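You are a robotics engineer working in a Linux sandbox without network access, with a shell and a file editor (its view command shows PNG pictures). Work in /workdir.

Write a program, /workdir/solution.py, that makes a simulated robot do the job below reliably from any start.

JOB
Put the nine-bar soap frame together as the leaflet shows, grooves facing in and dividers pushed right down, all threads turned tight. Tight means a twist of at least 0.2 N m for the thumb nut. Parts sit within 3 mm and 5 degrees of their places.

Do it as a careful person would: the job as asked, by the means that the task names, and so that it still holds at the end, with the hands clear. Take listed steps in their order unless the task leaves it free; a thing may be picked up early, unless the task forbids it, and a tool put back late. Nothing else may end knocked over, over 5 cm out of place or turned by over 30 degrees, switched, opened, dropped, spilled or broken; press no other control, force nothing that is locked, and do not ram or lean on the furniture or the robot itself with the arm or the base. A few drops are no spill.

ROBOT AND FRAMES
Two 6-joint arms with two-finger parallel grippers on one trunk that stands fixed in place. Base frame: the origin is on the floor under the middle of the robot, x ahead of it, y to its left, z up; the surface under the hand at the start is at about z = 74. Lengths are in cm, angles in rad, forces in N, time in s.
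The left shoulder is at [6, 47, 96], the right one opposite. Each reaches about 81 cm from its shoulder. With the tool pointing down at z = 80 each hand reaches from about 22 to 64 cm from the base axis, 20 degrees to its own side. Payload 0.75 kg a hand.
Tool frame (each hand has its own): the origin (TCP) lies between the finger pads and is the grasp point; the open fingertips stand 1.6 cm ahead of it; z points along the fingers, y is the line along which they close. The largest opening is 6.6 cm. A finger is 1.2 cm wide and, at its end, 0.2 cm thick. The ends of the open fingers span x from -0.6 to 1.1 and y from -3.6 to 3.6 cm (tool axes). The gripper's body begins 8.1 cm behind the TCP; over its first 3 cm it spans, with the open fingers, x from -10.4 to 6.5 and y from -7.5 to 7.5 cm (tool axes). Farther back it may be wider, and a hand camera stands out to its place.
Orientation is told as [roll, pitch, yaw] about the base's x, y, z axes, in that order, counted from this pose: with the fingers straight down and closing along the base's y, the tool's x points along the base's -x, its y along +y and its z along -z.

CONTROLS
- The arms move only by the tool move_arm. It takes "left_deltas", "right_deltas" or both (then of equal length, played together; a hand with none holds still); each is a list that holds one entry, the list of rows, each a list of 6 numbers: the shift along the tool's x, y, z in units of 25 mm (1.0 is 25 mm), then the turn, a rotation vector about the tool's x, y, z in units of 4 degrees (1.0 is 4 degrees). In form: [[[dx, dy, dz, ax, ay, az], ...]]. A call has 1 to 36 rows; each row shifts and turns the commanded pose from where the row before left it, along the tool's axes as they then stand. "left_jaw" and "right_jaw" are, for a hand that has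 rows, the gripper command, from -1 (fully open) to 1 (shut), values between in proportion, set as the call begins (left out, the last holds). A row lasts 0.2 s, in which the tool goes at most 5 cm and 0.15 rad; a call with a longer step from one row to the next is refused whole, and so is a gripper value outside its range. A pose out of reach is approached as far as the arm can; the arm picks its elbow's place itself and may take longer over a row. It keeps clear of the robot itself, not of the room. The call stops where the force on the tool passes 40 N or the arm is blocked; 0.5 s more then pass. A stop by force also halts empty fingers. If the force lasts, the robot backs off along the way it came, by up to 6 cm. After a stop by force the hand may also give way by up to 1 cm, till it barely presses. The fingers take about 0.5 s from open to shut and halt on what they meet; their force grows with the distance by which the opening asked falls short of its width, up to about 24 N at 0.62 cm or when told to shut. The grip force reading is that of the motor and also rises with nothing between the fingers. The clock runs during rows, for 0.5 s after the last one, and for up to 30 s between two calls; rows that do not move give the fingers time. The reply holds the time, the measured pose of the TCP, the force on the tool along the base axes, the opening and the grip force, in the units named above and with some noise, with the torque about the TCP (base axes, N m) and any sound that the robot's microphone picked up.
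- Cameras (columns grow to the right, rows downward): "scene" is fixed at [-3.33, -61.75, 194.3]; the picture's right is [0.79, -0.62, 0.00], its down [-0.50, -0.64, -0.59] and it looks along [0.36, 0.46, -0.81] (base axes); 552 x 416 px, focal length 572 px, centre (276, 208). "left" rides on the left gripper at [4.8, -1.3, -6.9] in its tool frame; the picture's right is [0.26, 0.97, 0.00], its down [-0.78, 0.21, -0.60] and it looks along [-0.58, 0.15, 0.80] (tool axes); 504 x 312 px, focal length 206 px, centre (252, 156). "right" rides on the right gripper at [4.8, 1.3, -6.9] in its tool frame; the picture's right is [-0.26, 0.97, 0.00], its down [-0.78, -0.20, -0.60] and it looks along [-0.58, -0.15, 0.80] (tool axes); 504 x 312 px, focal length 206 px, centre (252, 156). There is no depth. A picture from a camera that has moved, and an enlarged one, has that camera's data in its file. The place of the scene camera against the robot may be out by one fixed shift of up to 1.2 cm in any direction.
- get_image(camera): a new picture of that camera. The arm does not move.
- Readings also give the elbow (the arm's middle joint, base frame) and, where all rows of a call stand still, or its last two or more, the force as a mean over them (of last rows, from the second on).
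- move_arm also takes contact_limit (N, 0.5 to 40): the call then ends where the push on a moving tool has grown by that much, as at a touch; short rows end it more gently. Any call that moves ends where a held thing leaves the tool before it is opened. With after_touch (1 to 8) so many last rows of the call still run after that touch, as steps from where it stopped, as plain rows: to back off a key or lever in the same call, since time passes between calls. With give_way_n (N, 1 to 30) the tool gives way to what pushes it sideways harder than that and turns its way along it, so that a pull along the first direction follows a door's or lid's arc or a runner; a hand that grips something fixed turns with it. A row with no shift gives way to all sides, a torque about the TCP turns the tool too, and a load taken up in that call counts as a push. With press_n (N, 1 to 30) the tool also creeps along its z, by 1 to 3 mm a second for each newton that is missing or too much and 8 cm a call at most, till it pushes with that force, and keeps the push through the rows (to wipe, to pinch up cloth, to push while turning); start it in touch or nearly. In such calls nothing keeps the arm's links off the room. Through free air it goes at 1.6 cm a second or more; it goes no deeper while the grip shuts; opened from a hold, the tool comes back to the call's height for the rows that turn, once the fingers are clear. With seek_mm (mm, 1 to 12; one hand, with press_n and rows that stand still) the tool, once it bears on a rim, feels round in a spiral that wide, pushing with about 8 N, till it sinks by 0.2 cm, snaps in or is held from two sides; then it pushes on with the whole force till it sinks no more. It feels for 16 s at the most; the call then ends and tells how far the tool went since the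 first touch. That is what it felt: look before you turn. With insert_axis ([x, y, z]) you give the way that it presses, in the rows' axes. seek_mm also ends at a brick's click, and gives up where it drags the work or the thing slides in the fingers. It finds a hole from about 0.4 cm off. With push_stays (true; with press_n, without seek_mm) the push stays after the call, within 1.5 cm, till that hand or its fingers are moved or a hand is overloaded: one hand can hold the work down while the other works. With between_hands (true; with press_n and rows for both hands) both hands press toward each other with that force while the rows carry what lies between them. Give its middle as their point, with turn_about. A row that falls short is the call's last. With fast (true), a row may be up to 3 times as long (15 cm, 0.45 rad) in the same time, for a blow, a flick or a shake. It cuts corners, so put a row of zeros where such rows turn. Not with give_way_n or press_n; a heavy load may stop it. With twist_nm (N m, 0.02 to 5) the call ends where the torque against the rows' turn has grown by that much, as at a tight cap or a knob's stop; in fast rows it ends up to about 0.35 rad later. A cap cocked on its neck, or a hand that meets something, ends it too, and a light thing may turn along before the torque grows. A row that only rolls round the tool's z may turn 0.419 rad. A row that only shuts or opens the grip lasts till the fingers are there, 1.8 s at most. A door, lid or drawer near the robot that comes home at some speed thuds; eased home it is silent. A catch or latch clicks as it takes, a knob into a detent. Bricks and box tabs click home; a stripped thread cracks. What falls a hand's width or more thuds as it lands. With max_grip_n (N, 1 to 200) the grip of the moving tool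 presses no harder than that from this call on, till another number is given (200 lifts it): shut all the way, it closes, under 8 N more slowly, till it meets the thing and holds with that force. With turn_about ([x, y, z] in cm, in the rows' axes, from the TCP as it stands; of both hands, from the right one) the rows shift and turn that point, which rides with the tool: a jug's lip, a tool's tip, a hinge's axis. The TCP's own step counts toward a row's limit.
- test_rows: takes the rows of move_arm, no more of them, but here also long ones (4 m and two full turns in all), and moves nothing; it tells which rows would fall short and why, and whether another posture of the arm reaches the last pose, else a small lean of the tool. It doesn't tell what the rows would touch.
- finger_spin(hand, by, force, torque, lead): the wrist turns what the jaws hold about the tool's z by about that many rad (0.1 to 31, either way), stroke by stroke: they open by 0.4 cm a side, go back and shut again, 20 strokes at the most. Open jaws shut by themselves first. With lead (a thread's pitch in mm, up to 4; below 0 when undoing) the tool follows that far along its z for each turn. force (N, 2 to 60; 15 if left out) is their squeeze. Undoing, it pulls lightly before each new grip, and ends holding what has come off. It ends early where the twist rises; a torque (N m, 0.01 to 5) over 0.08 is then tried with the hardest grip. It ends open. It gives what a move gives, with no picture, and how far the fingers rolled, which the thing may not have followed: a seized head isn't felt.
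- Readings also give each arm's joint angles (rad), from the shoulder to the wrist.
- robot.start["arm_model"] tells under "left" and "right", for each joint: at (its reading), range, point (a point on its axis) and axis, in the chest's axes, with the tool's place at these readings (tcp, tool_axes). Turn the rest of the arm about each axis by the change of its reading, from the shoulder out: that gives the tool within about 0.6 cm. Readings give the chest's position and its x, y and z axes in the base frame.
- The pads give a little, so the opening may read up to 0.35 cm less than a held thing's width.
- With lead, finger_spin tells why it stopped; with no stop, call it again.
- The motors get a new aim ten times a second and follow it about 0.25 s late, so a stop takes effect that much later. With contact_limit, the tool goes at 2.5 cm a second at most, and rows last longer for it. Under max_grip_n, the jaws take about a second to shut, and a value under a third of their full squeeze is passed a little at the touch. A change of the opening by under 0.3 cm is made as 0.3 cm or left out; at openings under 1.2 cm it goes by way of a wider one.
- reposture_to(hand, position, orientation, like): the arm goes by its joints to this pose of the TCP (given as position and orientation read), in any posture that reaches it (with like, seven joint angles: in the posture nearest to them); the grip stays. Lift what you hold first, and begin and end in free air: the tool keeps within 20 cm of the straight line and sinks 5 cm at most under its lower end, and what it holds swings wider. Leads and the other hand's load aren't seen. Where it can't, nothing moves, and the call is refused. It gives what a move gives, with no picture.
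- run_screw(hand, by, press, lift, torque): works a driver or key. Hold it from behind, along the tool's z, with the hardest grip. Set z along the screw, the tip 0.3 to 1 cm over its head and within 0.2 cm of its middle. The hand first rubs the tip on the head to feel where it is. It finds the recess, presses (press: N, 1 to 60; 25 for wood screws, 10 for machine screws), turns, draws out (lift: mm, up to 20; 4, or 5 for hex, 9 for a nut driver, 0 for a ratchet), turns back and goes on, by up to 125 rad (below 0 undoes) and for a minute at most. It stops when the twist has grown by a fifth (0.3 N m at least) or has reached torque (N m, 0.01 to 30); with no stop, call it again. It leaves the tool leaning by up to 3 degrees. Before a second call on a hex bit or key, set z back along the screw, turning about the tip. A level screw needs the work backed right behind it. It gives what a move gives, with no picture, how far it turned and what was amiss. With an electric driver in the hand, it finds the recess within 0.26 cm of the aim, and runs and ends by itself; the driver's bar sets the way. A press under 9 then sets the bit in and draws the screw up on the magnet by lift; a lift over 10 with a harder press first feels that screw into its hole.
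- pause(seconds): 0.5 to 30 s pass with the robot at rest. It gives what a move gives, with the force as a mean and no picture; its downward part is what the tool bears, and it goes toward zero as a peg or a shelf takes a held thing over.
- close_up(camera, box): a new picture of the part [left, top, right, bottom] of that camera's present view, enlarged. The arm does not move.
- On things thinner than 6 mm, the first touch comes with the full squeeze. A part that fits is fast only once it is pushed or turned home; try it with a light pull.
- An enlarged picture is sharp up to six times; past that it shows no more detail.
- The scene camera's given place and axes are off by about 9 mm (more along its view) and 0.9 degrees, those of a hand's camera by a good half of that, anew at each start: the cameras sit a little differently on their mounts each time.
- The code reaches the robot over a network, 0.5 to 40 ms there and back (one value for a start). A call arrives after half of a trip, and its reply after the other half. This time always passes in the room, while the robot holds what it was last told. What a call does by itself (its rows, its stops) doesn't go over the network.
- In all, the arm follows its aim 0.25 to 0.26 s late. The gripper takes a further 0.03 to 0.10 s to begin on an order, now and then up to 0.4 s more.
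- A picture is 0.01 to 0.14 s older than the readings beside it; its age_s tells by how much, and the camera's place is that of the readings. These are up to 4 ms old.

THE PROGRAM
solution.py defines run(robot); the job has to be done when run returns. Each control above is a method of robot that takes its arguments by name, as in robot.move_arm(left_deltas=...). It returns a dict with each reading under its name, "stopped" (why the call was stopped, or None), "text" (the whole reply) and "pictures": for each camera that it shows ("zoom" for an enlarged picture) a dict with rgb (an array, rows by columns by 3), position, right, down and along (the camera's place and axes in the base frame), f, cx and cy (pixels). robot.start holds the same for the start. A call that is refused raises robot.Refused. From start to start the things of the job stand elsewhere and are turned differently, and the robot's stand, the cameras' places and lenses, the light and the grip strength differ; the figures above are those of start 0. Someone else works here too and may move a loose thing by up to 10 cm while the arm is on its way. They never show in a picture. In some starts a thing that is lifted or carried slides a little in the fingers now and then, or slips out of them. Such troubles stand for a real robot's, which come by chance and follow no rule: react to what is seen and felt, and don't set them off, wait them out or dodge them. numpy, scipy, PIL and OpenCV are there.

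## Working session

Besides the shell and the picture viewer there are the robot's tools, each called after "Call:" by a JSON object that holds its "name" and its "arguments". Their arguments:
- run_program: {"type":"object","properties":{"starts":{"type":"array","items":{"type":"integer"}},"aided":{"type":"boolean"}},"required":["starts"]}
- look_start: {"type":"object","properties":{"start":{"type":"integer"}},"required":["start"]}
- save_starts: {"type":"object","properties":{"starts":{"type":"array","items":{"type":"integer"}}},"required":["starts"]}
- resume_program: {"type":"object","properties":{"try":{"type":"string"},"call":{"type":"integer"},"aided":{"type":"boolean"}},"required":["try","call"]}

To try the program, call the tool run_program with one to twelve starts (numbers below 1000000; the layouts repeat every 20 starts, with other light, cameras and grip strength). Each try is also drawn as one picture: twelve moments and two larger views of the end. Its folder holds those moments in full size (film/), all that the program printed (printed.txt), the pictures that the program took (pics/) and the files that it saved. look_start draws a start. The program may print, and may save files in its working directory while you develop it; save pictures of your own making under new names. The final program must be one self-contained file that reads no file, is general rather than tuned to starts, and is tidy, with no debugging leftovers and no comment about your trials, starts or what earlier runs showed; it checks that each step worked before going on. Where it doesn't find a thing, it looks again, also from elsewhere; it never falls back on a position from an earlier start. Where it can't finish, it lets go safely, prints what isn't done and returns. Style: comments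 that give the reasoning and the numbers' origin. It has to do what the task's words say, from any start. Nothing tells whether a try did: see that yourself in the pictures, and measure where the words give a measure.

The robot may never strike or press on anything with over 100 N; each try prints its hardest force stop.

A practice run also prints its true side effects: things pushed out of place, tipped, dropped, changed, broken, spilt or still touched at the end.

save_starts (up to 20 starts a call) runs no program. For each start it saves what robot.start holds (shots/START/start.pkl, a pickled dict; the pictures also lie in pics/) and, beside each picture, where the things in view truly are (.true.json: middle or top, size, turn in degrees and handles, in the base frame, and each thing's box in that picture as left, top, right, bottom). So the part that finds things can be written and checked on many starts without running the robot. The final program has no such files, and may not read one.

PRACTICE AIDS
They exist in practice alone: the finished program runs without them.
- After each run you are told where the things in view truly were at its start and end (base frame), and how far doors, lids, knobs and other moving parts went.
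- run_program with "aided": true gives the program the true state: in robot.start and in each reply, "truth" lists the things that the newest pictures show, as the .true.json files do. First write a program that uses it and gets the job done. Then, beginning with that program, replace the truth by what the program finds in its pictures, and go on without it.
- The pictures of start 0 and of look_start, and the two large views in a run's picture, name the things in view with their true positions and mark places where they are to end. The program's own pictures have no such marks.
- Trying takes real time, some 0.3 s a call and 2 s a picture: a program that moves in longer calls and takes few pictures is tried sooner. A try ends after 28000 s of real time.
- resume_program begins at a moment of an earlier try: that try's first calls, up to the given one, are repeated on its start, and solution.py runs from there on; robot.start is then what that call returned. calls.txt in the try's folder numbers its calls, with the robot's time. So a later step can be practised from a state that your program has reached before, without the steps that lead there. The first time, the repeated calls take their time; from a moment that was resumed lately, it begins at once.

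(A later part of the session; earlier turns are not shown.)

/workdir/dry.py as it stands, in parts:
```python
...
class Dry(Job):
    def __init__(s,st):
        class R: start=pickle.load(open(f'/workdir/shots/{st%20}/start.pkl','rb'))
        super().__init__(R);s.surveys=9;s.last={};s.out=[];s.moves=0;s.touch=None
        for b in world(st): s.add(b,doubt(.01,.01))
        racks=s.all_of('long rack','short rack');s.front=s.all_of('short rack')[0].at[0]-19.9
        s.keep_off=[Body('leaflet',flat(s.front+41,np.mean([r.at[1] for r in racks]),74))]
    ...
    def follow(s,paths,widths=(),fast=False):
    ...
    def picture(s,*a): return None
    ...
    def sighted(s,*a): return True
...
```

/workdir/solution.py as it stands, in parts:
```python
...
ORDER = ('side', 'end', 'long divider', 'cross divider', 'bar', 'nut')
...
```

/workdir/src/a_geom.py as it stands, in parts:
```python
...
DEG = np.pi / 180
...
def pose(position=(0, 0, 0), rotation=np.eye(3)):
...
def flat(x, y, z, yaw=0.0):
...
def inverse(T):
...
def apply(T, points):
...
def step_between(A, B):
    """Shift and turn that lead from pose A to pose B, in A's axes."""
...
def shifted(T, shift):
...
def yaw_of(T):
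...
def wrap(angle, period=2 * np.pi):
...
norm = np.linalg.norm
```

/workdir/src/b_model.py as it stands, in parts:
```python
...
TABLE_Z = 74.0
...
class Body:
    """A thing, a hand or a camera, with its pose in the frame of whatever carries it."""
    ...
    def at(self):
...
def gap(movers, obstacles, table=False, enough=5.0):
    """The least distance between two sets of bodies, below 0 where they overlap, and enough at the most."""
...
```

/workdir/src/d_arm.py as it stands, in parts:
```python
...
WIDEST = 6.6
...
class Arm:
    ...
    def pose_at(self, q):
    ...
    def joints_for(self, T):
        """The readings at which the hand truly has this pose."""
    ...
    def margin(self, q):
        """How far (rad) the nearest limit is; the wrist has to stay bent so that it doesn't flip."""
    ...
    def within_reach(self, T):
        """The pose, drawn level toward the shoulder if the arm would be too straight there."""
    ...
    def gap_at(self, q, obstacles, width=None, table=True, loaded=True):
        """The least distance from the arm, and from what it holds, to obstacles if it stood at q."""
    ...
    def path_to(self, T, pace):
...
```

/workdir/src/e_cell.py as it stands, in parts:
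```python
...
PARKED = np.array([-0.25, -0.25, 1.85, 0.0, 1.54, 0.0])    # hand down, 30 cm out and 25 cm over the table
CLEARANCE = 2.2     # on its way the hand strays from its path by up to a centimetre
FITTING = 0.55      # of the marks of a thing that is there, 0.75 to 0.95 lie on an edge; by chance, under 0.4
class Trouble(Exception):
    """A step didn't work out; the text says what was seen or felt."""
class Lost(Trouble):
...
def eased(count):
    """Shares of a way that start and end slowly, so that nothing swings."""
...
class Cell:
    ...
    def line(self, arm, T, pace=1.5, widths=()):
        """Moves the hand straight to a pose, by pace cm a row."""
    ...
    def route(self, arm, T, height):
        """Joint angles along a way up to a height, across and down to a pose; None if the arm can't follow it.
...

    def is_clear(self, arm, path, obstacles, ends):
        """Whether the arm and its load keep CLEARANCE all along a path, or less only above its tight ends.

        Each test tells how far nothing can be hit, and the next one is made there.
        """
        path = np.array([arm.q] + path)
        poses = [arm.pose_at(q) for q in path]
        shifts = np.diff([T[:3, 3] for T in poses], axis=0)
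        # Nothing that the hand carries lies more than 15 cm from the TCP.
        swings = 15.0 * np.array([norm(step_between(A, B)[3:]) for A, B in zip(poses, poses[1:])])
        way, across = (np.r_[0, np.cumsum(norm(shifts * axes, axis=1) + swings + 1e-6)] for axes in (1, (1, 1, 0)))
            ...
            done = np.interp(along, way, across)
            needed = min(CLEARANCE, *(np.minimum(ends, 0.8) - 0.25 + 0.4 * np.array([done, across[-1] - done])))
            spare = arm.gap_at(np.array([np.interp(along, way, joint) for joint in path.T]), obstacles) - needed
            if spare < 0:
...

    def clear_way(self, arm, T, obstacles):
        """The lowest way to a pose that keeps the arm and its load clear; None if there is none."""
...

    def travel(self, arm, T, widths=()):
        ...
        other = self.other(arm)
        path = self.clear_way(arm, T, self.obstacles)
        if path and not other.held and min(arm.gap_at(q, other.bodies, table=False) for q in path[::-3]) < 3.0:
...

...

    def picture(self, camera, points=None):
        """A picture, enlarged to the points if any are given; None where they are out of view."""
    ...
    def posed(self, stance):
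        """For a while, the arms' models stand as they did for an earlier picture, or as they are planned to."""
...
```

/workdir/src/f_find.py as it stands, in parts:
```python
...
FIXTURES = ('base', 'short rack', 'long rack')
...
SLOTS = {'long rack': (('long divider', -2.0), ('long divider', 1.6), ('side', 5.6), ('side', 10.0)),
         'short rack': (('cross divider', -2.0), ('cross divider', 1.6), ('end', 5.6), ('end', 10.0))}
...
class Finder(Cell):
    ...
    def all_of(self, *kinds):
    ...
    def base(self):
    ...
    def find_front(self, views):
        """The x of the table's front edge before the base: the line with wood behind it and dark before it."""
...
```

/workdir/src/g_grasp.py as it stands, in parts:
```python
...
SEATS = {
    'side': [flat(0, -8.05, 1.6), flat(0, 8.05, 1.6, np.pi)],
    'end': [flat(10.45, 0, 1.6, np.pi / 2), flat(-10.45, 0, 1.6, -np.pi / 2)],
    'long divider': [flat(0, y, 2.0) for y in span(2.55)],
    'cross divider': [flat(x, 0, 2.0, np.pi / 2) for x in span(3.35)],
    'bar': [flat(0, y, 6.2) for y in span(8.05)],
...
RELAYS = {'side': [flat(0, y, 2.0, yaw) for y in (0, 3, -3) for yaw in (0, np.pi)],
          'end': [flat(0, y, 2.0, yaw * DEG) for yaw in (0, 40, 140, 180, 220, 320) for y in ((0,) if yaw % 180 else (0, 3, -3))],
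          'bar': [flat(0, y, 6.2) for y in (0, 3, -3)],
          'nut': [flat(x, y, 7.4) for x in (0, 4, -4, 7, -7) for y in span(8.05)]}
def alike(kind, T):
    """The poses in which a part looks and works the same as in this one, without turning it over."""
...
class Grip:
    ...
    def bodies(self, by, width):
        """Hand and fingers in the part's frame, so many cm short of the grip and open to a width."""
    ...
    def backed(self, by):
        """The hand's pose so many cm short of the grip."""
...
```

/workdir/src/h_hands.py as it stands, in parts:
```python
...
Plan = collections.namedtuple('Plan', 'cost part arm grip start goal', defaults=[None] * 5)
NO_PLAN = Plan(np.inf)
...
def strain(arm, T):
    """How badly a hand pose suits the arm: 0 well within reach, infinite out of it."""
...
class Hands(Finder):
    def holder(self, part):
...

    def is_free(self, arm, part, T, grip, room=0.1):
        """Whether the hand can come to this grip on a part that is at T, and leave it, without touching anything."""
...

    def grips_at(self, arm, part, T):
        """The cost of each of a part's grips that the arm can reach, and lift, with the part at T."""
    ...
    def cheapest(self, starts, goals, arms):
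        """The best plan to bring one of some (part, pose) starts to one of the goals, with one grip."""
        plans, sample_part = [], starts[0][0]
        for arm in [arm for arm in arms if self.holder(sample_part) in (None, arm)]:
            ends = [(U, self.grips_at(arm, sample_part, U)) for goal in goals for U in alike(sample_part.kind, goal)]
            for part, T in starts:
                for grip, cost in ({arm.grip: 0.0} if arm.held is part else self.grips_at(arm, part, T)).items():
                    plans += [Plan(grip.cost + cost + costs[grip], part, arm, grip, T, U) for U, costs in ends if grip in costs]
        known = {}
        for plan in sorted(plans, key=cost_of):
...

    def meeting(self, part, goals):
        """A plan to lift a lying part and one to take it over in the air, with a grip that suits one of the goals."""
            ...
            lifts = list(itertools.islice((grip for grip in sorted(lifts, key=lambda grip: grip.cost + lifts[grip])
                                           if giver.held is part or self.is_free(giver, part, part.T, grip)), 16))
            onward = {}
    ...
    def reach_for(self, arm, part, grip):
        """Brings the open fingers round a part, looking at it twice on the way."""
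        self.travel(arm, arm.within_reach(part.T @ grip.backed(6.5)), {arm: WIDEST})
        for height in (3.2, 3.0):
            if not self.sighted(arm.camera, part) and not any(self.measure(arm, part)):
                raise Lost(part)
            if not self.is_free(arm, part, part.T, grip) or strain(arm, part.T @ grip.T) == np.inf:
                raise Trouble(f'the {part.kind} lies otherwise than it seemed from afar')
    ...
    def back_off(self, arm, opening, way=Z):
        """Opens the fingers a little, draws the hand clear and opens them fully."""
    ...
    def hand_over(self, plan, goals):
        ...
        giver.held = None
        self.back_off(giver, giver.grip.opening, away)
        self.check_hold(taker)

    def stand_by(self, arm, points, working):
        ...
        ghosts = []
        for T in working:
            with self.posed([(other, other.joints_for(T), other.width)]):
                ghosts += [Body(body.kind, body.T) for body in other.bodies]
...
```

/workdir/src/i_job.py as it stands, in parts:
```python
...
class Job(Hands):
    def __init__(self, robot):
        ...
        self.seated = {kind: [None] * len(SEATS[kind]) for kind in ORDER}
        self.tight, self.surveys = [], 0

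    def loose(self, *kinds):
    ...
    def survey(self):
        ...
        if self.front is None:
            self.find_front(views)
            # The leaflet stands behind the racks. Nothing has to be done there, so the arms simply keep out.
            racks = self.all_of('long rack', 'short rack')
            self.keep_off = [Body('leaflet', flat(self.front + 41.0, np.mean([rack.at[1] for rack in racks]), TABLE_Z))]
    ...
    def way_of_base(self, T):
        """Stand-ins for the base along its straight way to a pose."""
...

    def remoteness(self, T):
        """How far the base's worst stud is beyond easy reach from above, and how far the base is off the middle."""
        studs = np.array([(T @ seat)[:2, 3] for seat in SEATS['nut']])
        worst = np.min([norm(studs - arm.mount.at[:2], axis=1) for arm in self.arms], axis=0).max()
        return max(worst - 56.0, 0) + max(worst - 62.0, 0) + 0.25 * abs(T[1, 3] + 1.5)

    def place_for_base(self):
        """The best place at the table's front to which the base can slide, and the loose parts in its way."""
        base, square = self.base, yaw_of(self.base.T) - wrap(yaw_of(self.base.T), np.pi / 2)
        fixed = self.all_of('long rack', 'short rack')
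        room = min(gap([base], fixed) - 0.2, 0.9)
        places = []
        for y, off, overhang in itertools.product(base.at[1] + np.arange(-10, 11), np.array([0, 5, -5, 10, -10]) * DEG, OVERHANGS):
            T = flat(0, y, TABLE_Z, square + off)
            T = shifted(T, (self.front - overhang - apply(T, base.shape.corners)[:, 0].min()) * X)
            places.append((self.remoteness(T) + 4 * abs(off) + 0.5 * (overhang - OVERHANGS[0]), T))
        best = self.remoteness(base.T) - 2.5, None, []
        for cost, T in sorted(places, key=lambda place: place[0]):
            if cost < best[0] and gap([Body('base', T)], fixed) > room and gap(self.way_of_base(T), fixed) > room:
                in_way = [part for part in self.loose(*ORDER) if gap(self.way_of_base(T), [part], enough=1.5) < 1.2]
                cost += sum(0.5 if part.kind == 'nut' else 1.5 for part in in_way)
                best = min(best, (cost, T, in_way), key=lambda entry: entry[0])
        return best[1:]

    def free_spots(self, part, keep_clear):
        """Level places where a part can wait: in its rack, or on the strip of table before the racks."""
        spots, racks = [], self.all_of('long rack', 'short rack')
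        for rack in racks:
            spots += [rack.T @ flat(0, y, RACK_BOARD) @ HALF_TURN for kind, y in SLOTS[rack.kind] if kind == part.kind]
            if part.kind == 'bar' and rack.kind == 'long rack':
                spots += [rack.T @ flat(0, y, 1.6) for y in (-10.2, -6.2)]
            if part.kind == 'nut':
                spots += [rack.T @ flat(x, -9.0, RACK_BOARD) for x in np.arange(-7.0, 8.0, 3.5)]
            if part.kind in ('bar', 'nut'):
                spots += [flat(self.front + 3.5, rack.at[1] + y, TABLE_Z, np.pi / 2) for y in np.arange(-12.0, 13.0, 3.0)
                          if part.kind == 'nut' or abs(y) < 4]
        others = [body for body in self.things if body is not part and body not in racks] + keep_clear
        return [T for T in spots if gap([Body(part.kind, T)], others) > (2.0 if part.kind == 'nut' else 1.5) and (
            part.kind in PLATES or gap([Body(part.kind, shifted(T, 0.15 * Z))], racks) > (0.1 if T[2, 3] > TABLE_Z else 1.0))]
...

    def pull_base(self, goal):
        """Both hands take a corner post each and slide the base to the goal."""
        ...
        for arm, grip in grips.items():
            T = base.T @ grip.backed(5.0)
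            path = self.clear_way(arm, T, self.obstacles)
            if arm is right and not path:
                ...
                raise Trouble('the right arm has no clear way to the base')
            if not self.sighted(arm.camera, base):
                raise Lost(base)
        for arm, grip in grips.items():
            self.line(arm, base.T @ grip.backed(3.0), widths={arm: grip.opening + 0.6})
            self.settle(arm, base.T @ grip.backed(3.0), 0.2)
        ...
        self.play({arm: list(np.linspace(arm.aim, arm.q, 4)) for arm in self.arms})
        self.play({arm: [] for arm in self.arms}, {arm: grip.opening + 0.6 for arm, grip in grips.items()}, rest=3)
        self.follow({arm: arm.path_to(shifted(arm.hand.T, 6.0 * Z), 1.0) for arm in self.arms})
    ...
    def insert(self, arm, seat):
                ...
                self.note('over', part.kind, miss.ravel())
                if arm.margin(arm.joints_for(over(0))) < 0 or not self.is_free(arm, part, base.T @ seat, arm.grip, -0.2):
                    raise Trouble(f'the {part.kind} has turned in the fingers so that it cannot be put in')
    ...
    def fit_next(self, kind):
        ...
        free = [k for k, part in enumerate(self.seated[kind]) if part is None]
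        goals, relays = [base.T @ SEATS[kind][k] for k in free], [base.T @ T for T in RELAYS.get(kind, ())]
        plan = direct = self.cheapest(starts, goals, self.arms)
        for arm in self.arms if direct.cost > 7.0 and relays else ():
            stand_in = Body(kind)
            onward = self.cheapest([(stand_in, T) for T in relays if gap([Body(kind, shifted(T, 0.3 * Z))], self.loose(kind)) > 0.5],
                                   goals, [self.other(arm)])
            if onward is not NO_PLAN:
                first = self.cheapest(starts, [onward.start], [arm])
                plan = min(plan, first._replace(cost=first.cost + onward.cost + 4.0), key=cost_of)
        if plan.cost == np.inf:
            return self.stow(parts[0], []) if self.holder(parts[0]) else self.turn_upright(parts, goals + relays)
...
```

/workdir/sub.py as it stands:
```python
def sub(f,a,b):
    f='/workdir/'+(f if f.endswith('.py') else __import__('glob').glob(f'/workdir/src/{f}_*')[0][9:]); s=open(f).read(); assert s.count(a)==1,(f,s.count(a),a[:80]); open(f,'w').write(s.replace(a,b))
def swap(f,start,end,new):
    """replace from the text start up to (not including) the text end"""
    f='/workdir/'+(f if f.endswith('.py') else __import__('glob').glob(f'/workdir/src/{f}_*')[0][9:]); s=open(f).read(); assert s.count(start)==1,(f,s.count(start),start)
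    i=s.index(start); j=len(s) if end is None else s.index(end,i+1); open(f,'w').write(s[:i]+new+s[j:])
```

```bash
cd /workdir && python3 - <<'E'
from sub import *
sub('e','''    def is_clear(self, arm, path, obstacles, ends):
        """Whether the arm and its load keep CLEARANCE all along a path, or less only above its tight ends.''','''    def is_clear(self, arm, path, ends, clearance):
        """Whether the arm and its load keep a clearance all along a path, or less only above its tight ends.''')
sub('e','''min(CLEARANCE, *(np''','''min(clearance, *(np''')
sub('e','''for joint in path.T]), obstacles) - needed''','''for joint in path.T]), self.obstacles) - needed''')
swap('e','''    def clear_way(self''','''    def picture(self''','''    def clear_way(self, arm, T, clearances=CLEARANCES):
        """The lowest way to a pose that keeps the arm and its load clear; None if there is none."""
        ends = arm.gap_at(arm.q, self.obstacles), arm.gap_at(arm.joints_for(T), self.obstacles)
        lowest = min(arm.hand.at[2], T[2, 3])
        heights = [lowest] + [h for h in TABLE_Z + np.array([12, 15, 18, 21, 25, 31]) if h > lowest]
        for clearance, height in itertools.product(clearances, heights) if ends[1] > 0 else ():
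            path = self.route(arm, T, height)
            if path and self.is_clear(arm, path, ends, clearance):
                return path
        return None

    def travel(self, arm, T, widths=()):
        """Takes the hand to a pose. The other arm makes room if it has to; failing that, both draw back first."""
        other = self.other(arm)
        path = self.clear_way(arm, T, CLEARANCES[:1])
        if not path or not other.held and min(arm.gap_at(q, other.bodies, table=False) for q in path[::-3]) < 3.0:
            if not other.held:
                self.park(other)
            path = self.clear_way(arm, T)
        for parked in (arm, other):
            if not path and self.park(parked):
                path = self.clear_way(arm, T)
        if not path:
            raise Trouble(f'the {arm.name} arm has no clear way to {np.round(T[:3, 3])}')
        self.follow({arm: path}, widths)

    def park(self, arm):
        """Draws an arm back and up on its own side, with the wrist in the middle of its range. Gives whether it moved."""
        q = PARKED * (arm.side, 1, 1, 1, 1, 1)
        T = shifted(arm.hand.T, arm.pose_at(q)[:3, 3] - arm.hand.at) if arm.held else arm.pose_at(q)
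        if norm(step_between(arm.hand.T, T) * (1, 1, 1, 10, 10, 10)) < 3.0:
            return False
        path = self.clear_way(arm, T)
        # Where the wrist can't follow a straight way, the hand backs out a little and goes on by the joints.
        for out in () if path else (12.0 * Z, -8.0 * arm.hand.T[:3, 2], 8.0 * arm.side * Y, 0 * Z):
            way = arm.path_to(arm.within_reach(shifted(arm.hand.T, out)), 2.0)
            way += list(way[-1] + np.outer(eased(int(np.abs(q - way[-1]).max() / 0.07) + 2), q - way[-1]))
            if not path and self.is_clear(arm, way, (arm.gap_at(arm.q, self.obstacles), 5.0), CLEARANCES[1]):
                path = way
        if path:
            self.follow({arm: path})
        return bool(path)

''')
sub('e','''CLEARANCE = 2.2     # on its way the hand strays from its path by up to a centimetre''','''CLEARANCES = (2.2, 1.2)     # wanted and least: on its way the hand strays from its path by up to a centimetre''')
sub('h','''self.clear_way(arm, T, self.obstacles)''','''self.clear_way(arm, T, CLEARANCES[:1])''')
sub('h','''        for T in working:
            with self.posed([(other, other.joints_for(T), other.width)]):''','''        for T in [*working, other.within_reach(shifted(working[-1], 7.0 * Z))]:
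            with self.posed([(other, other.joints_for(T), WIDEST)]):''')
sub('h','''        self.back_off(giver, giver.grip.opening, away)
''','''        self.back_off(giver, giver.grip.opening, away)
        self.park(giver)
''')
swap('i','''            T = base.T @ grip.backed(5.0)
            path =''','''            if not self.sighted(arm.camera, base):
                raise Lost(base)
        for arm, grip in grips.items():
            self.line(arm, base.T @ grip.backed(3.0)''','''            T = base.T @ grip.backed(6.0)
            if arm is left:
                self.travel(arm, T, {arm: WIDEST})
            else:
                path = self.clear_way(arm, T) or self.park(arm) and self.clear_way(arm, T)
                if not path:
                    raise Trouble('the right arm has no clear way to the base')
                self.follow({arm: path}, {arm: WIDEST})
''')
E
grep -n "clear_way(" src/* | grep obstacles; export OPENBLAS_NUM_THREADS=1; (timeout 570 python3 dry.py 9 5 4  > o1.txt 2>&1 &); timeout 570 python3 dry.py 18 8 14 19 > o2.txt 2>&1; sleep 20; cat o1.txt o2.txt
```

```text
9 done 18 moves 295 152s [43.66 -3.7 ] -175 sL0.6 sR3.1 eR0.1 eR6.4 lL1.9 lL11.1 cR0.1 cR1.2 bL0.2 bR7.9 nR0.0 nR0.3 nR1.4 nR8.5
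    handover left 6.2 [4.76 0.   4.26] [  -0. -164.   -0.] [-4.76  0.    4.26] [178.25   0.    25.05] [30.81  9.41 94.37] [-15.54 -57.99 140.  ]
    handover left 8.5 [1.56 0.   1.82] [  -0. -172.   -0.] [-7.93  0.    1.77] [176.39   0.    35.89] [30.21  8.37 95.58] [-15.54 -57.99 140.  ]
5 done 18 moves 302 78s [ 32.3 -14.5] -90 sL6.8 sR6.4 eR0.1 eR0.1 lL2.9 lL4.3 cR0.1 cR0.1 bL1.9 bR6.1 nR0.0 nR0.0 nR0.0 nR0.2
18 done 18 moves 316 36s [32.8 -3.2] 0 sL0.1 sL5.6> sR0.1 eR0.1 eR0.4 lL0.1 lL1.1 cR0.1 cR0.1 bL0.1 bL5.7> bR0.1 nR0.0 nR0.0 nR0.0 nR2.8
8 done 1 moves 58 89s [ 35.3 -16. ] 0 sL4.1
    handover left 8.4 [1.56 0.   4.27] [  -0. -172.   -0.] [-7.93  0.    4.22] [176.39   0.    35.89] [30.81  9.41 94.37] [-15.54 -57.99 140.  ]
    TROUBLE the right arm has no clear way to [22. -7. 97.]
14 done 18 moves 300 33s [37.3  2.8] -90 sL0.1 sL0.6 eR0.1 eR5.5> eL0.0 lL0.1 lL0.1 cR0.1 cR3.4 bL0.1 bL0.7 nR0.0 nR0.0 nR4.0 nR11.3> nL0.0
19 done 9 moves 175 57s [37.3  2.4] -90 sL0.1 sL0.7 eR0.1 eR5.2> eL0.0 lL0.1 lL0.1 cR0.1 cR3.0 bL0.1
    TROUBLE no hand can bring a bar from where it lies to where it has to go
```

```bash
cd /workdir && python3 - <<'E'
from sub import *
swap('i','''        goals, relays = [base.T''','''        if plan.cost == np.inf:''','''        goals, relays = [base.T @ SEATS[kind][k] for k in free], [base.T @ T for T in RELAYS.get(kind, ())]
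        relays = [T for T in relays if gap([Body(kind, shifted(T, 0.3 * Z))], self.loose(kind)) > 0.5]
        plan = direct = self.cheapest(starts, goals, self.arms)
        for arm, T in itertools.product(self.arms, relays):
            first = self.cheapest(starts, [T], [arm]) if plan.cost > RELAY_COST + 1.0 else NO_PLAN
            if first.cost + RELAY_COST < plan.cost:
                onward = min((self.cheapest([(Body(kind), first.goal)], goals, [next_arm]) for next_arm in self.arms), key=cost_of)
                plan = min(plan, first._replace(cost=first.cost + RELAY_COST + onward.cost), key=cost_of)
''')
sub('i','''PITCH = ''','''RELAY_COST = 4.0    # setting a part down and taking it anew counts as much as a lean of 30 degrees
PITCH = ''')
swap('h','''        for arm in [arm for arm in arms if self.holder(sample_part) in (None, arm)]:
            ends''','''        known = {}''','''        for arm in [arm for arm in arms if self.holder(sample_part) in (None, arm)]:
            ends = [(U, self.grips_at(arm, sample_part, U)) for goal in goals for U in alike(sample_part.kind, goal)]
            for part, T in starts if any(costs for _, costs in ends) else ():
                for grip, cost in ({arm.grip: 0.0} if arm.held is part else self.grips_at(arm, part, T)).items():
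                    plans += [Plan(grip.cost + cost + costs[grip], part, arm, grip, T, U) for U, costs in ends if grip in costs]
''')
E
cat > t9.py <<'E'
from dry import *
j=Dry(19)
for bar in j.all_of('bar'):
    print(bar.middle,bar.T[:3,2],yaw_of(bar.T)/DEG,gap([bar],j.all_of('long rack'),True))
    for L in j.arms:
        c=j.grips_at(L,bar,bar.T);print(len(c),[ (np.round(g.T[:3,3],1).tolist(),round(L.gap_at(L.joints_for(bar.T@g.T),[b for b in j.obstacles if b is not bar],g.opening),2)) for g in list(c)[:200:24]])
print([(b.kind,b.at) for b in j.all_of(*FIXTURES)],j.front)
E
export OPENBLAS_NUM_THREADS=1; (timeout 570 python3 dry.py 9 5 > o1.txt 2>&1 &); python3 t9.py; timeout 570 python3 dry.py 8 14 > o2.txt 2>&1; sleep 60; cat o1.txt o2.txt
```

```text
[42.8 36.1 76.2] [0. 0. 1.] -88.0 8.43769498715119e-15
684 [([0.4, 0.0, 1.8], np.float64(0.69)), ([-1.9, 0.0, 1.9], np.float64(0.6)), ([-2.9, 0.0, 1.9], np.float64(0.6)), ([4.6, 0.0, 1.8], np.float64(0.52)), ([-0.4, 0.0, 2.2], np.float64(0.73)), ([2.6, 0.0, 2.2], np.float64(0.73)), ([-2.6, 0.0, 2.2], np.float64(0.73)), ([-2.4, 0.0, 2.2], np.float64(0.73)), ([-3.6, 0.0, 2.2], np.float64(0.73))]
0 []
[35.  38.6 74.6] [0. 0. 1.] 93.0 -0.001999999999995339
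684 [([0.4, 0.0, 1.8], np.float64(-0.28)), ([-1.9, 0.0, 1.9], np.float64(-0.37)), ([-2.9, 0.0, 1.9], np.float64(-0.37)), ([4.6, 0.0, 1.8], np.float64(-0.37)), ([-0.4, 0.0, 2.2], np.float64(-0.07)), ([2.6, 0.0, 2.2], np.float64(-0.07)), ([-2.6, 0.0, 2.2], np.float64(-0.09)), ([-2.4, 0.0, 2.2], np.float64(-0.07)), ([-3.6, 0.0, 2.2], np.float64(-0.09))]
0 []
[('long rack', array([49.  , 36.36, 74.  ])), ('short rack', array([ 48.2, -22.5,  74. ])), ('base', array([50.1 ,  5.4 , 74.03]))] 28.300000000000004
9 done 18 moves 313 60s [43.66 -3.7 ] -175 sL0.6 sL9.0> sR0.7 eR0.1 eR6.4 lL1.9 lL11.1 cR0.1 cR1.2 bL0.2 bL6.6> bR0.8 nR0.0 nR0.3 nR1.4 nR6.9> nL2.4
5 done 18 moves 303 45s [ 32.3 -14.5] -90 sL6.8 sL7.2> sR0.3 eR0.1 eR0.1 lL2.9 lL4.3 cR0.1 cR0.1 bL1.9 bR6.1 nR0.0 nR0.0 nR0.0 nR0.2
    handover left 7.3 [2.56 0.   4.27] [  -0. -172.   -0.] [-6.93  0.    4.22] [176.39   0.    35.89] [30.81  9.41 94.37] [-15.54 -57.99 140.  ]
4 done 18 moves 306 41s [35.3 -0.6] -180 sL0.1 sL5.2 eR0.2 eR1.4 lL0.1 lL0.5 cR0.0 cR0.2 bL0.1 bL6.8> bR0.1 nR0.0 nL0.0 nR0.2 nR4.9
8 done 18 moves 334 263s [ 35.3 -16. ] 0 sL4.1 sR11.9> sR0.0 eR0.1 eR0.1 lR7.8 lR7.8 cR0.1 cR0.1 bL4.4 bR11.6 nR0.0 nR0.0 nR0.0 nR0.3
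    handover left 8.4 [1.56 0.   4.27] [  -0. -172.   -0.] [-7.93  0.    4.22] [176.39   0.    35.89] [30.81  9.41 94.37] [-15.54 -57.99 140.  ]
    handover left 8.4 [1.56 0.   3.87] [  -0. -172.   -0.] [-7.93  0.    3.82] [176.39   0.    35.89] [30.74  9.29 94.52] [-15.54 -57.99 140.  ]
14 done 18 moves 299 39s [37.3  2.8] -90 sL0.1 sL0.6 eR0.1 eR4.5> eL0.1 lL0.1 lL0.1 cR0.1 cR3.4 bL0.1 bL0.7 nR0.0 nR0.0 nR4.0 nR4.0> nL0.0
```

```bash
cd /workdir && python3 - <<'E'
from sub import *
swap('i','''    def remoteness(self''','''    def free_spots''','''    def remoteness(self, T):
        """How awkward it would be to reach all seats with the base at a pose, on the scale of a grip's cost.

        Beyond EASY_REACH the hand has to lean, and can only do so along the part that it holds.
        A divider can't be set down on the way, so it falls to the arm on its rack's side.
        """
        total = 0.0
        for kind, seats in SEATS.items():
            racks = [rack for rack in self.all_of(*SLOTS) if kind == SLOTS[rack.kind][0][0]]
            arms = [min(self.arms, key=lambda arm: norm(arm.mount.at - rack.at)) for rack in racks] or self.arms
            for seat in seats:
                along, across = np.abs([apply(inverse(T @ seat), arm.mount.at)[:2] for arm in arms]).T
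                if kind == 'nut':
                    along, across = np.hypot(along, across), 0 * across
                short = along - np.sqrt(np.maximum(EASY_REACH ** 2 - across ** 2, 0)) + 3 * np.maximum(across - EASY_REACH, 0)
                total += (max(short.min(), 0) / (4.0 if kind == 'nut' else 5.7)) ** 2
        return total

    def place_for_base(self):
        """The best place at the table's front to which the base can slide, and the loose parts in its way."""
        base, square = self.base, yaw_of(self.base.T) - wrap(yaw_of(self.base.T), np.pi / 2)
        fixed = self.all_of(*SLOTS)
        room = min(gap([base], fixed) - 0.2, 0.9)
        places = []
        for y, off, overhang in itertools.product(base.at[1] + np.arange(-10, 11), np.arange(-25, 26, 5) * DEG, OVERHANGS):
            T = flat(0, y, TABLE_Z, square + off)
            T = shifted(T, (self.front - overhang - apply(T, base.shape.corners)[:, 0].min()) * X)
            if abs(wrap(square + off - self.first_yaw)) < MOST_TURN:
                places.append((self.remoteness(T) + 4 * abs(off) + 0.1 * abs(y) + 0.8 * (overhang - OVERHANGS[0]), T))
        best = self.remoteness(base.T) - 2.0, None, []
        for cost, T in sorted(places, key=cost_of):
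            if cost < best[0] and gap([Body('base', T)], fixed) > room and gap(self.way_of_base(T), fixed) > room:
                in_way = [part for part in self.loose(*ORDER) if gap(self.way_of_base(T), [part], enough=1.5) < 1.2]
                cost += sum(0.5 if part.kind == 'nut' else 1.5 for part in in_way)
                best = min(best, (cost, T, in_way), key=cost_of)
        return best[1:]

''')
sub('i','''PITCH = ''','''EASY_REACH = 57.0   # level distance from a shoulder at which the hand can still point straight down
MOST_TURN = 26 * DEG    # the base is left facing about the way it did
PITCH = ''')
sub('i','''            self.find_front(views)
''','''            self.find_front(views)
            self.first_yaw = yaw_of(self.base.T)
''')
sub('i','''self.tight, self.surveys = [], 0''','''self.tight, self.surveys, self.first_yaw = [], 0, None''')
sub('dry.py',"racks=s.all_of(","s.first_yaw=yaw_of(s.base.T);racks=s.all_of(")
swap('h','''        known = {}
        for plan in sorted''','''    def meeting''','''        rooms = {}

        def room(plan, T):
            if (plan.arm, plan.grip, id(T)) not in rooms:
                rooms[plan.arm, plan.grip, id(T)] = self.room(plan.arm, plan.part, T, plan.grip)
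            return rooms[plan.arm, plan.grip, id(T)]

        # Where nothing else will do, a fingertip may come to rest on what lies next to the part.
        for least, extra in ((0.1, 0.0), (-0.15, 5.0)):
            for plan in sorted(plans, key=cost_of):
                if (plan.arm.held is plan.part or room(plan, plan.start) > least) and room(plan, plan.goal) > 0.1:
                    return plan._replace(cost=plan.cost + extra)
        return NO_PLAN

''')
swap('h','''    def is_free(self''','''    def grips_at''','''    def room(self, arm, part, T, grip):
        """How much room the hand has when it comes to this grip on a part that is at T, or leaves it."""
        others = [body for body in self.obstacles if body is not part and body not in self.other(arm).bodies]
        return min(arm.gap_at(arm.joints_for(T @ U), others, grip.opening, loaded=False) for U in (grip.T, grip.backed(2.5)))

''')
sub('h','''self.is_free(giver, part, part.T, grip)), 16))''','''self.room(giver, part, part.T, grip) > -0.1), 16))''')
sub('h','''if not self.is_free(arm, part, part.T, grip) or strain(arm, part.T @ grip.T) == np.inf:''','''if self.room(arm, part, part.T, grip) < min(planned, 0.15) - 0.1 or arm.margin(arm.joints_for(part.T @ grip.T)) < 0.02:''')
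sub('h','''        self.travel(arm, arm.within_reach(part.T @ grip.backed(6.5)), {arm: WIDEST})
''','''        planned = self.room(arm, part, part.T, grip)
        self.travel(arm, arm.within_reach(part.T @ grip.backed(6.5)), {arm: WIDEST})
''')
sub('i','''not self.is_free(arm, part, base.T @ seat, arm.grip, -0.2):''','''self.room(arm, part, base.T @ seat, arm.grip) < -0.2:''')
swap('i','''    def pull_base(self''','''        for arm, grip in grips.items():
            T = base.T @ grip.backed(6.0)''','''    def grips_to_pull(self, goal):
        """A grip on a corner post for each hand, good both where the base is and at the goal; None if there is none."""
        base, options = self.base, []
        for arm in self.arms:
            there = self.grips_at(arm, base, goal)
            own = [(grip.cost + cost + there[grip] + 0.1 * ((base.T @ grip.T)[:3, 3] @ (1, -arm.side, 0)), grip)
                   for grip, cost in self.grips_at(arm, base, base.T).items() if grip in there]
            options.append([(cost, grip) for cost, grip in sorted(own, key=cost_of)[:24]
                            if all(self.room(arm, base, T, grip) > 0.1 for T in (base.T, goal))])
        for pair in sorted(itertools.product(*options), key=lambda pair: pair[0][0] + pair[1][0]):
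            if gap(*(grip.bodies(0.0, WIDEST) for _, grip in pair)) > 1.5:
                return {arm: grip for arm, (_, grip) in zip(self.arms, pair)}
        return None

    def pull_base(self, last_goal):
        """Both hands take a corner post each and slide the base to the goal, or as far toward it as one grip allows."""
        base, (left, right) = self.base, self.arms
        for goal in self.way_of_base(last_goal)[::-1]:
            grips = self.grips_to_pull(goal)
            if grips:
                break
        else:
            raise Trouble('the hands cannot both reach the posts of the base')
''')
sub('i','''widths={arm: grip.opening + 0.6})''','''widths={arm: grip.opening + 0.4})''')
sub('i','''{arm: grip.opening + 0.6 for arm''','''{arm: grip.opening + 0.4 for arm''')
E
grep -n is_free src/*; export OPENBLAS_NUM_THREADS=1; (timeout 570 python3 dry.py 9 5 8 3 4 0 7 18 > o1.txt 2>&1 &); timeout 570 python3 dry.py 19 1 10 13 12 14 11 16 17 > o2.txt 2>&1; sleep 30; cat o1.txt o2.txt
```

```text
9 done 0 moves 0 0s [57.2 -7.7] 171 
    Traceback (most recent call last):
  File "/workdir/dry.py", line 56, in <module>
    try: j.work()
         ~~~~~~^^
  File "sol", line 2378, in work
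  File "sol", line 2330, in next_step
  File "sol", line 2101, in pull_base
  File "sol", line 2087, in grips_to_pull
  File "sol", line 1704, in grips_at
ValueError: matmul: Input operand 0 does not have enough dimensions (has 0, gufunc core with signature (n?,k),(k,m?)->(n?,m?) requires 1)

5 done 0 moves 13 4s [ 49.5 -15.5] -82 
    Traceback (most recent call last):
  File "/workdir/dry.py", line 56, in <module>
    try: j.work()
         ~~~~~~^^
  File "sol", line 2378, in work
  File "sol", line 2330, in next_step
  File "sol", line 2101, in pull_base
  File "sol", line 2087, in grips_to_pull
  File "sol", line 1704, in grips_at
ValueError: matmul: Input operand 0 does not have enough dimensions (has 0, gufunc core with signature (n?,k),(k,m?)->(n?,m?) requires 1)

8 done 0 moves 12 7s [ 48.4 -12. ] 11 
    Traceback (most recent call last):
  File "/workdir/dry.py", line 56, in <module>
    try: j.work()
         ~~~~~~^^
  File "sol", line 2378, in work
  File "sol", line 2330, in next_step
  File "sol", line 2101, in pull_base
  File "sol", line 2087, in grips_to_pull
  File "sol", line 1704, in grips_at
ValueError: matmul: Input operand 0 does not have enough dimensions (has 0, gufunc core with signature (n?,k),(k,m?)->(n?,m?) requires 1)

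3 done 0 moves 37 34s [ 45.6 -15.9] -93 
    handover right 1.4 [1.35 0.95 0.6 ] [   0.    127.28 -127.28] [-3.35  0.    1.8 ] [180.   0.   0.] [29.63  7.79 95.58] [ 26.96  46.7  112.74]
    Traceback (most recent call last):
  File "/workdir/dry.py", line 56, in <module>
    try: j.work()
         ~~~~~~^^
  File "sol", line 2378, in work
  File "sol", line 2330, in next_step
  File "sol", line 2101, in pull_base
  File "sol", line 2087, in grips_to_pull
  File "sol", line 1704, in grips_at
ValueError: matmul: Input operand 0 does not have enough dimensions (has 0, gufunc core with signature (n?,k),(k,m?)->(n?,m?) requires 1)

4 done 0 moves 13 2s [46.6  3.4] -177 
    Traceback (most recent call last):
  File "/workdir/dry.py", line 56, in <module>
    try: j.work()
         ~~~~~~^^
  File "sol", line 2378, in work
  File "sol", line 2330, in next_step
  File "sol", line 2101, in pull_base
  File "sol", line 2087, in grips_to_pull
  File "sol", line 1704, in grips_at
ValueError: matmul: Input operand 0 does not have enough dimensions (has 0, gufunc core with signature (n?,k),(k,m?)->(n?,m?) requires 1)

0 done 0 moves 12 4s [51.7 -1.7] 170 
    Traceback (most recent call last):
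  File "/workdir/dry.py", line 56, in <module>
    try: j.work()
         ~~~~~~^^
  File "sol", line 2378, in work
  File "sol", line 2330, in next_step
  File "sol", line 2101, in pull_base
  File "sol", line 2087, in grips_to_pull
  File "sol", line 1704, in grips_at
ValueError: matmul: Input operand 0 does not have enough dimensions (has 0, gufunc core with signature (n?,k),(k,m?)->(n?,m?) requires 1)

7 done 0 moves 0 0s [48.1 -1.8] -177 
19 done 0 moves 0 0s [50.1  5.4] -91 
    Traceback (most recent call last):
  File "/workdir/dry.py", line 56, in <module>
    try: j.work()
         ~~~~~~^^
  File "sol", line 2378, in work
  File "sol", line 2330, in next_step
  File "sol", line 2101, in pull_base
  File "sol", line 2087, in grips_to_pull
  File "sol", line 1704, in grips_at
ValueError: matmul: Input operand 0 does not have enough dimensions (has 0, gufunc core with signature (n?,k),(k,m?)->(n?,m?) requires 1)

1 done 0 moves 12 2s [51.2 -0.5] -90 
    Traceback (most recent call last):
  File "/workdir/dry.py", line 56, in <module>
    try: j.work()
         ~~~~~~^^
  File "sol", line 2378, in work
  File "sol", line 2330, in next_step
  File "sol", line 2101, in pull_base
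  File "sol", line 2087, in grips_to_pull
  File "sol", line 1704, in grips_at
ValueError: matmul: Input operand 0 does not have enough dimensions (has 0, gufunc core with signature (n?,k),(k,m?)->(n?,m?) requires 1)

10 done 0 moves 12 2s [51.5  3.9] -82 
    Traceback (most recent call last):
  File "/workdir/dry.py", line 56, in <module>
    try: j.work()
         ~~~~~~^^
  File "sol", line 2378, in work
  File "sol", line 2330, in next_step
  File "sol", line 2101, in pull_base
  File "sol", line 2087, in grips_to_pull
  File "sol", line 1704, in grips_at
ValueError: matmul: Input operand 0 does not have enough dimensions (has 0, gufunc core with signature (n?,k),(k,m?)->(n?,m?) requires 1)

13 done 0 moves 13 3s [46.  -0.5] -97 
    Traceback (most recent call last):
  File "/workdir/dry.py", line 56, in <module>
    try: j.work()
         ~~~~~~^^
  File "sol", line 2378, in work
  File "sol", line 2330, in next_step
  File "sol", line 2101, in pull_base
  File "sol", line 2087, in grips_to_pull
  File "sol", line 1704, in grips_at
ValueError: matmul: Input operand 0 does not have enough dimensions (has 0, gufunc core with signature (n?,k),(k,m?)->(n?,m?) requires 1)

12 done 0 moves 13 3s [55.8  0.4] -90 
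    Traceback (most recent call last):
  File "/workdir/dry.py", line 56, in <module>
    try: j.work()
         ~~~~~~^^
  File "sol", line 2378, in work
  File "sol", line 2330, in next_step
  File "sol", line 2101, in pull_base
  File "sol", line 2087, in grips_to_pull
  File "sol", line 1704, in grips_at
ValueError: matmul: Input operand 0 does not have enough dimensions (has 0, gufunc core with signature (n?,k),(k,m?)->(n?,m?) requires 1)

14 done 0 moves 0 0s [50.7  4.8] -91 
    Traceback (most recent call last):
  File "/workdir/dry.py", line 56, in <module>
    try: j.work()
         ~~~~~~^^
  File "sol", line 2378, in work
  File "sol", line 2330, in next_step
  File "sol", line 2101, in pull_base
  File "sol", line 2087, in grips_to_pull
  File "sol", line 1704, in grips_at
ValueError: matmul: Input operand 0 does not have enough dimensions (has 0, gufunc core with signature (n?,k),(k,m?)->(n?,m?) requires 1)

11 done 0 moves 13 5s [50.3 -1.6] -89 
    Traceback (most recent call last):
  File "/workdir/dry.py", line 56, in <module>
    try: j.work()
         ~~~~~~^^
  File "sol", line 2378, in work
  File "sol", line 2330, in next_step
  File "sol", line 2101, in pull_base
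  File "sol", line 2087, in grips_to_pull
  File "sol", line 1704, in grips_at
ValueError: matmul: Input operand 0 does not have enough dimensions (has 0, gufunc core with signature (n?,k),(k,m?)->(n?,m?) requires 1)

16 done 0 moves 13 3s [55.1 -1.9] -89 
    Traceback (most recent call last):
  File "/workdir/dry.py", line 56, in <module>
    try: j.work()
         ~~~~~~^^
  File "sol", line 2378, in work
  File "sol", line 2330, in next_step
  File "sol", line 2101, in pull_base
  File "sol", line 2087, in grips_to_pull
  File "sol", line 1704, in grips_at
ValueError: matmul: Input operand 0 does not have enough dimensions (has 0, gufunc core with signature (n?,k),(k,m?)->(n?,m?) requires 1)

17 done 0 moves 12 3s [51.5 -0.6] -91 
    Traceback (most recent call last):
  File "/workdir/dry.py", line 56, in <module>
    try: j.work()
         ~~~~~~^^
  File "sol", line 2378, in work
  File "sol", line 2330, in next_step
  File "sol", line 2101, in pull_base
  File "sol", line 2087, in grips_to_pull
  File "sol", line 1704, in grips_at
ValueError: matmul: Input operand 0 does not have enough dimensions (has 0, gufunc core with signature (n?,k),(k,m?)->(n?,m?) requires 1)
```

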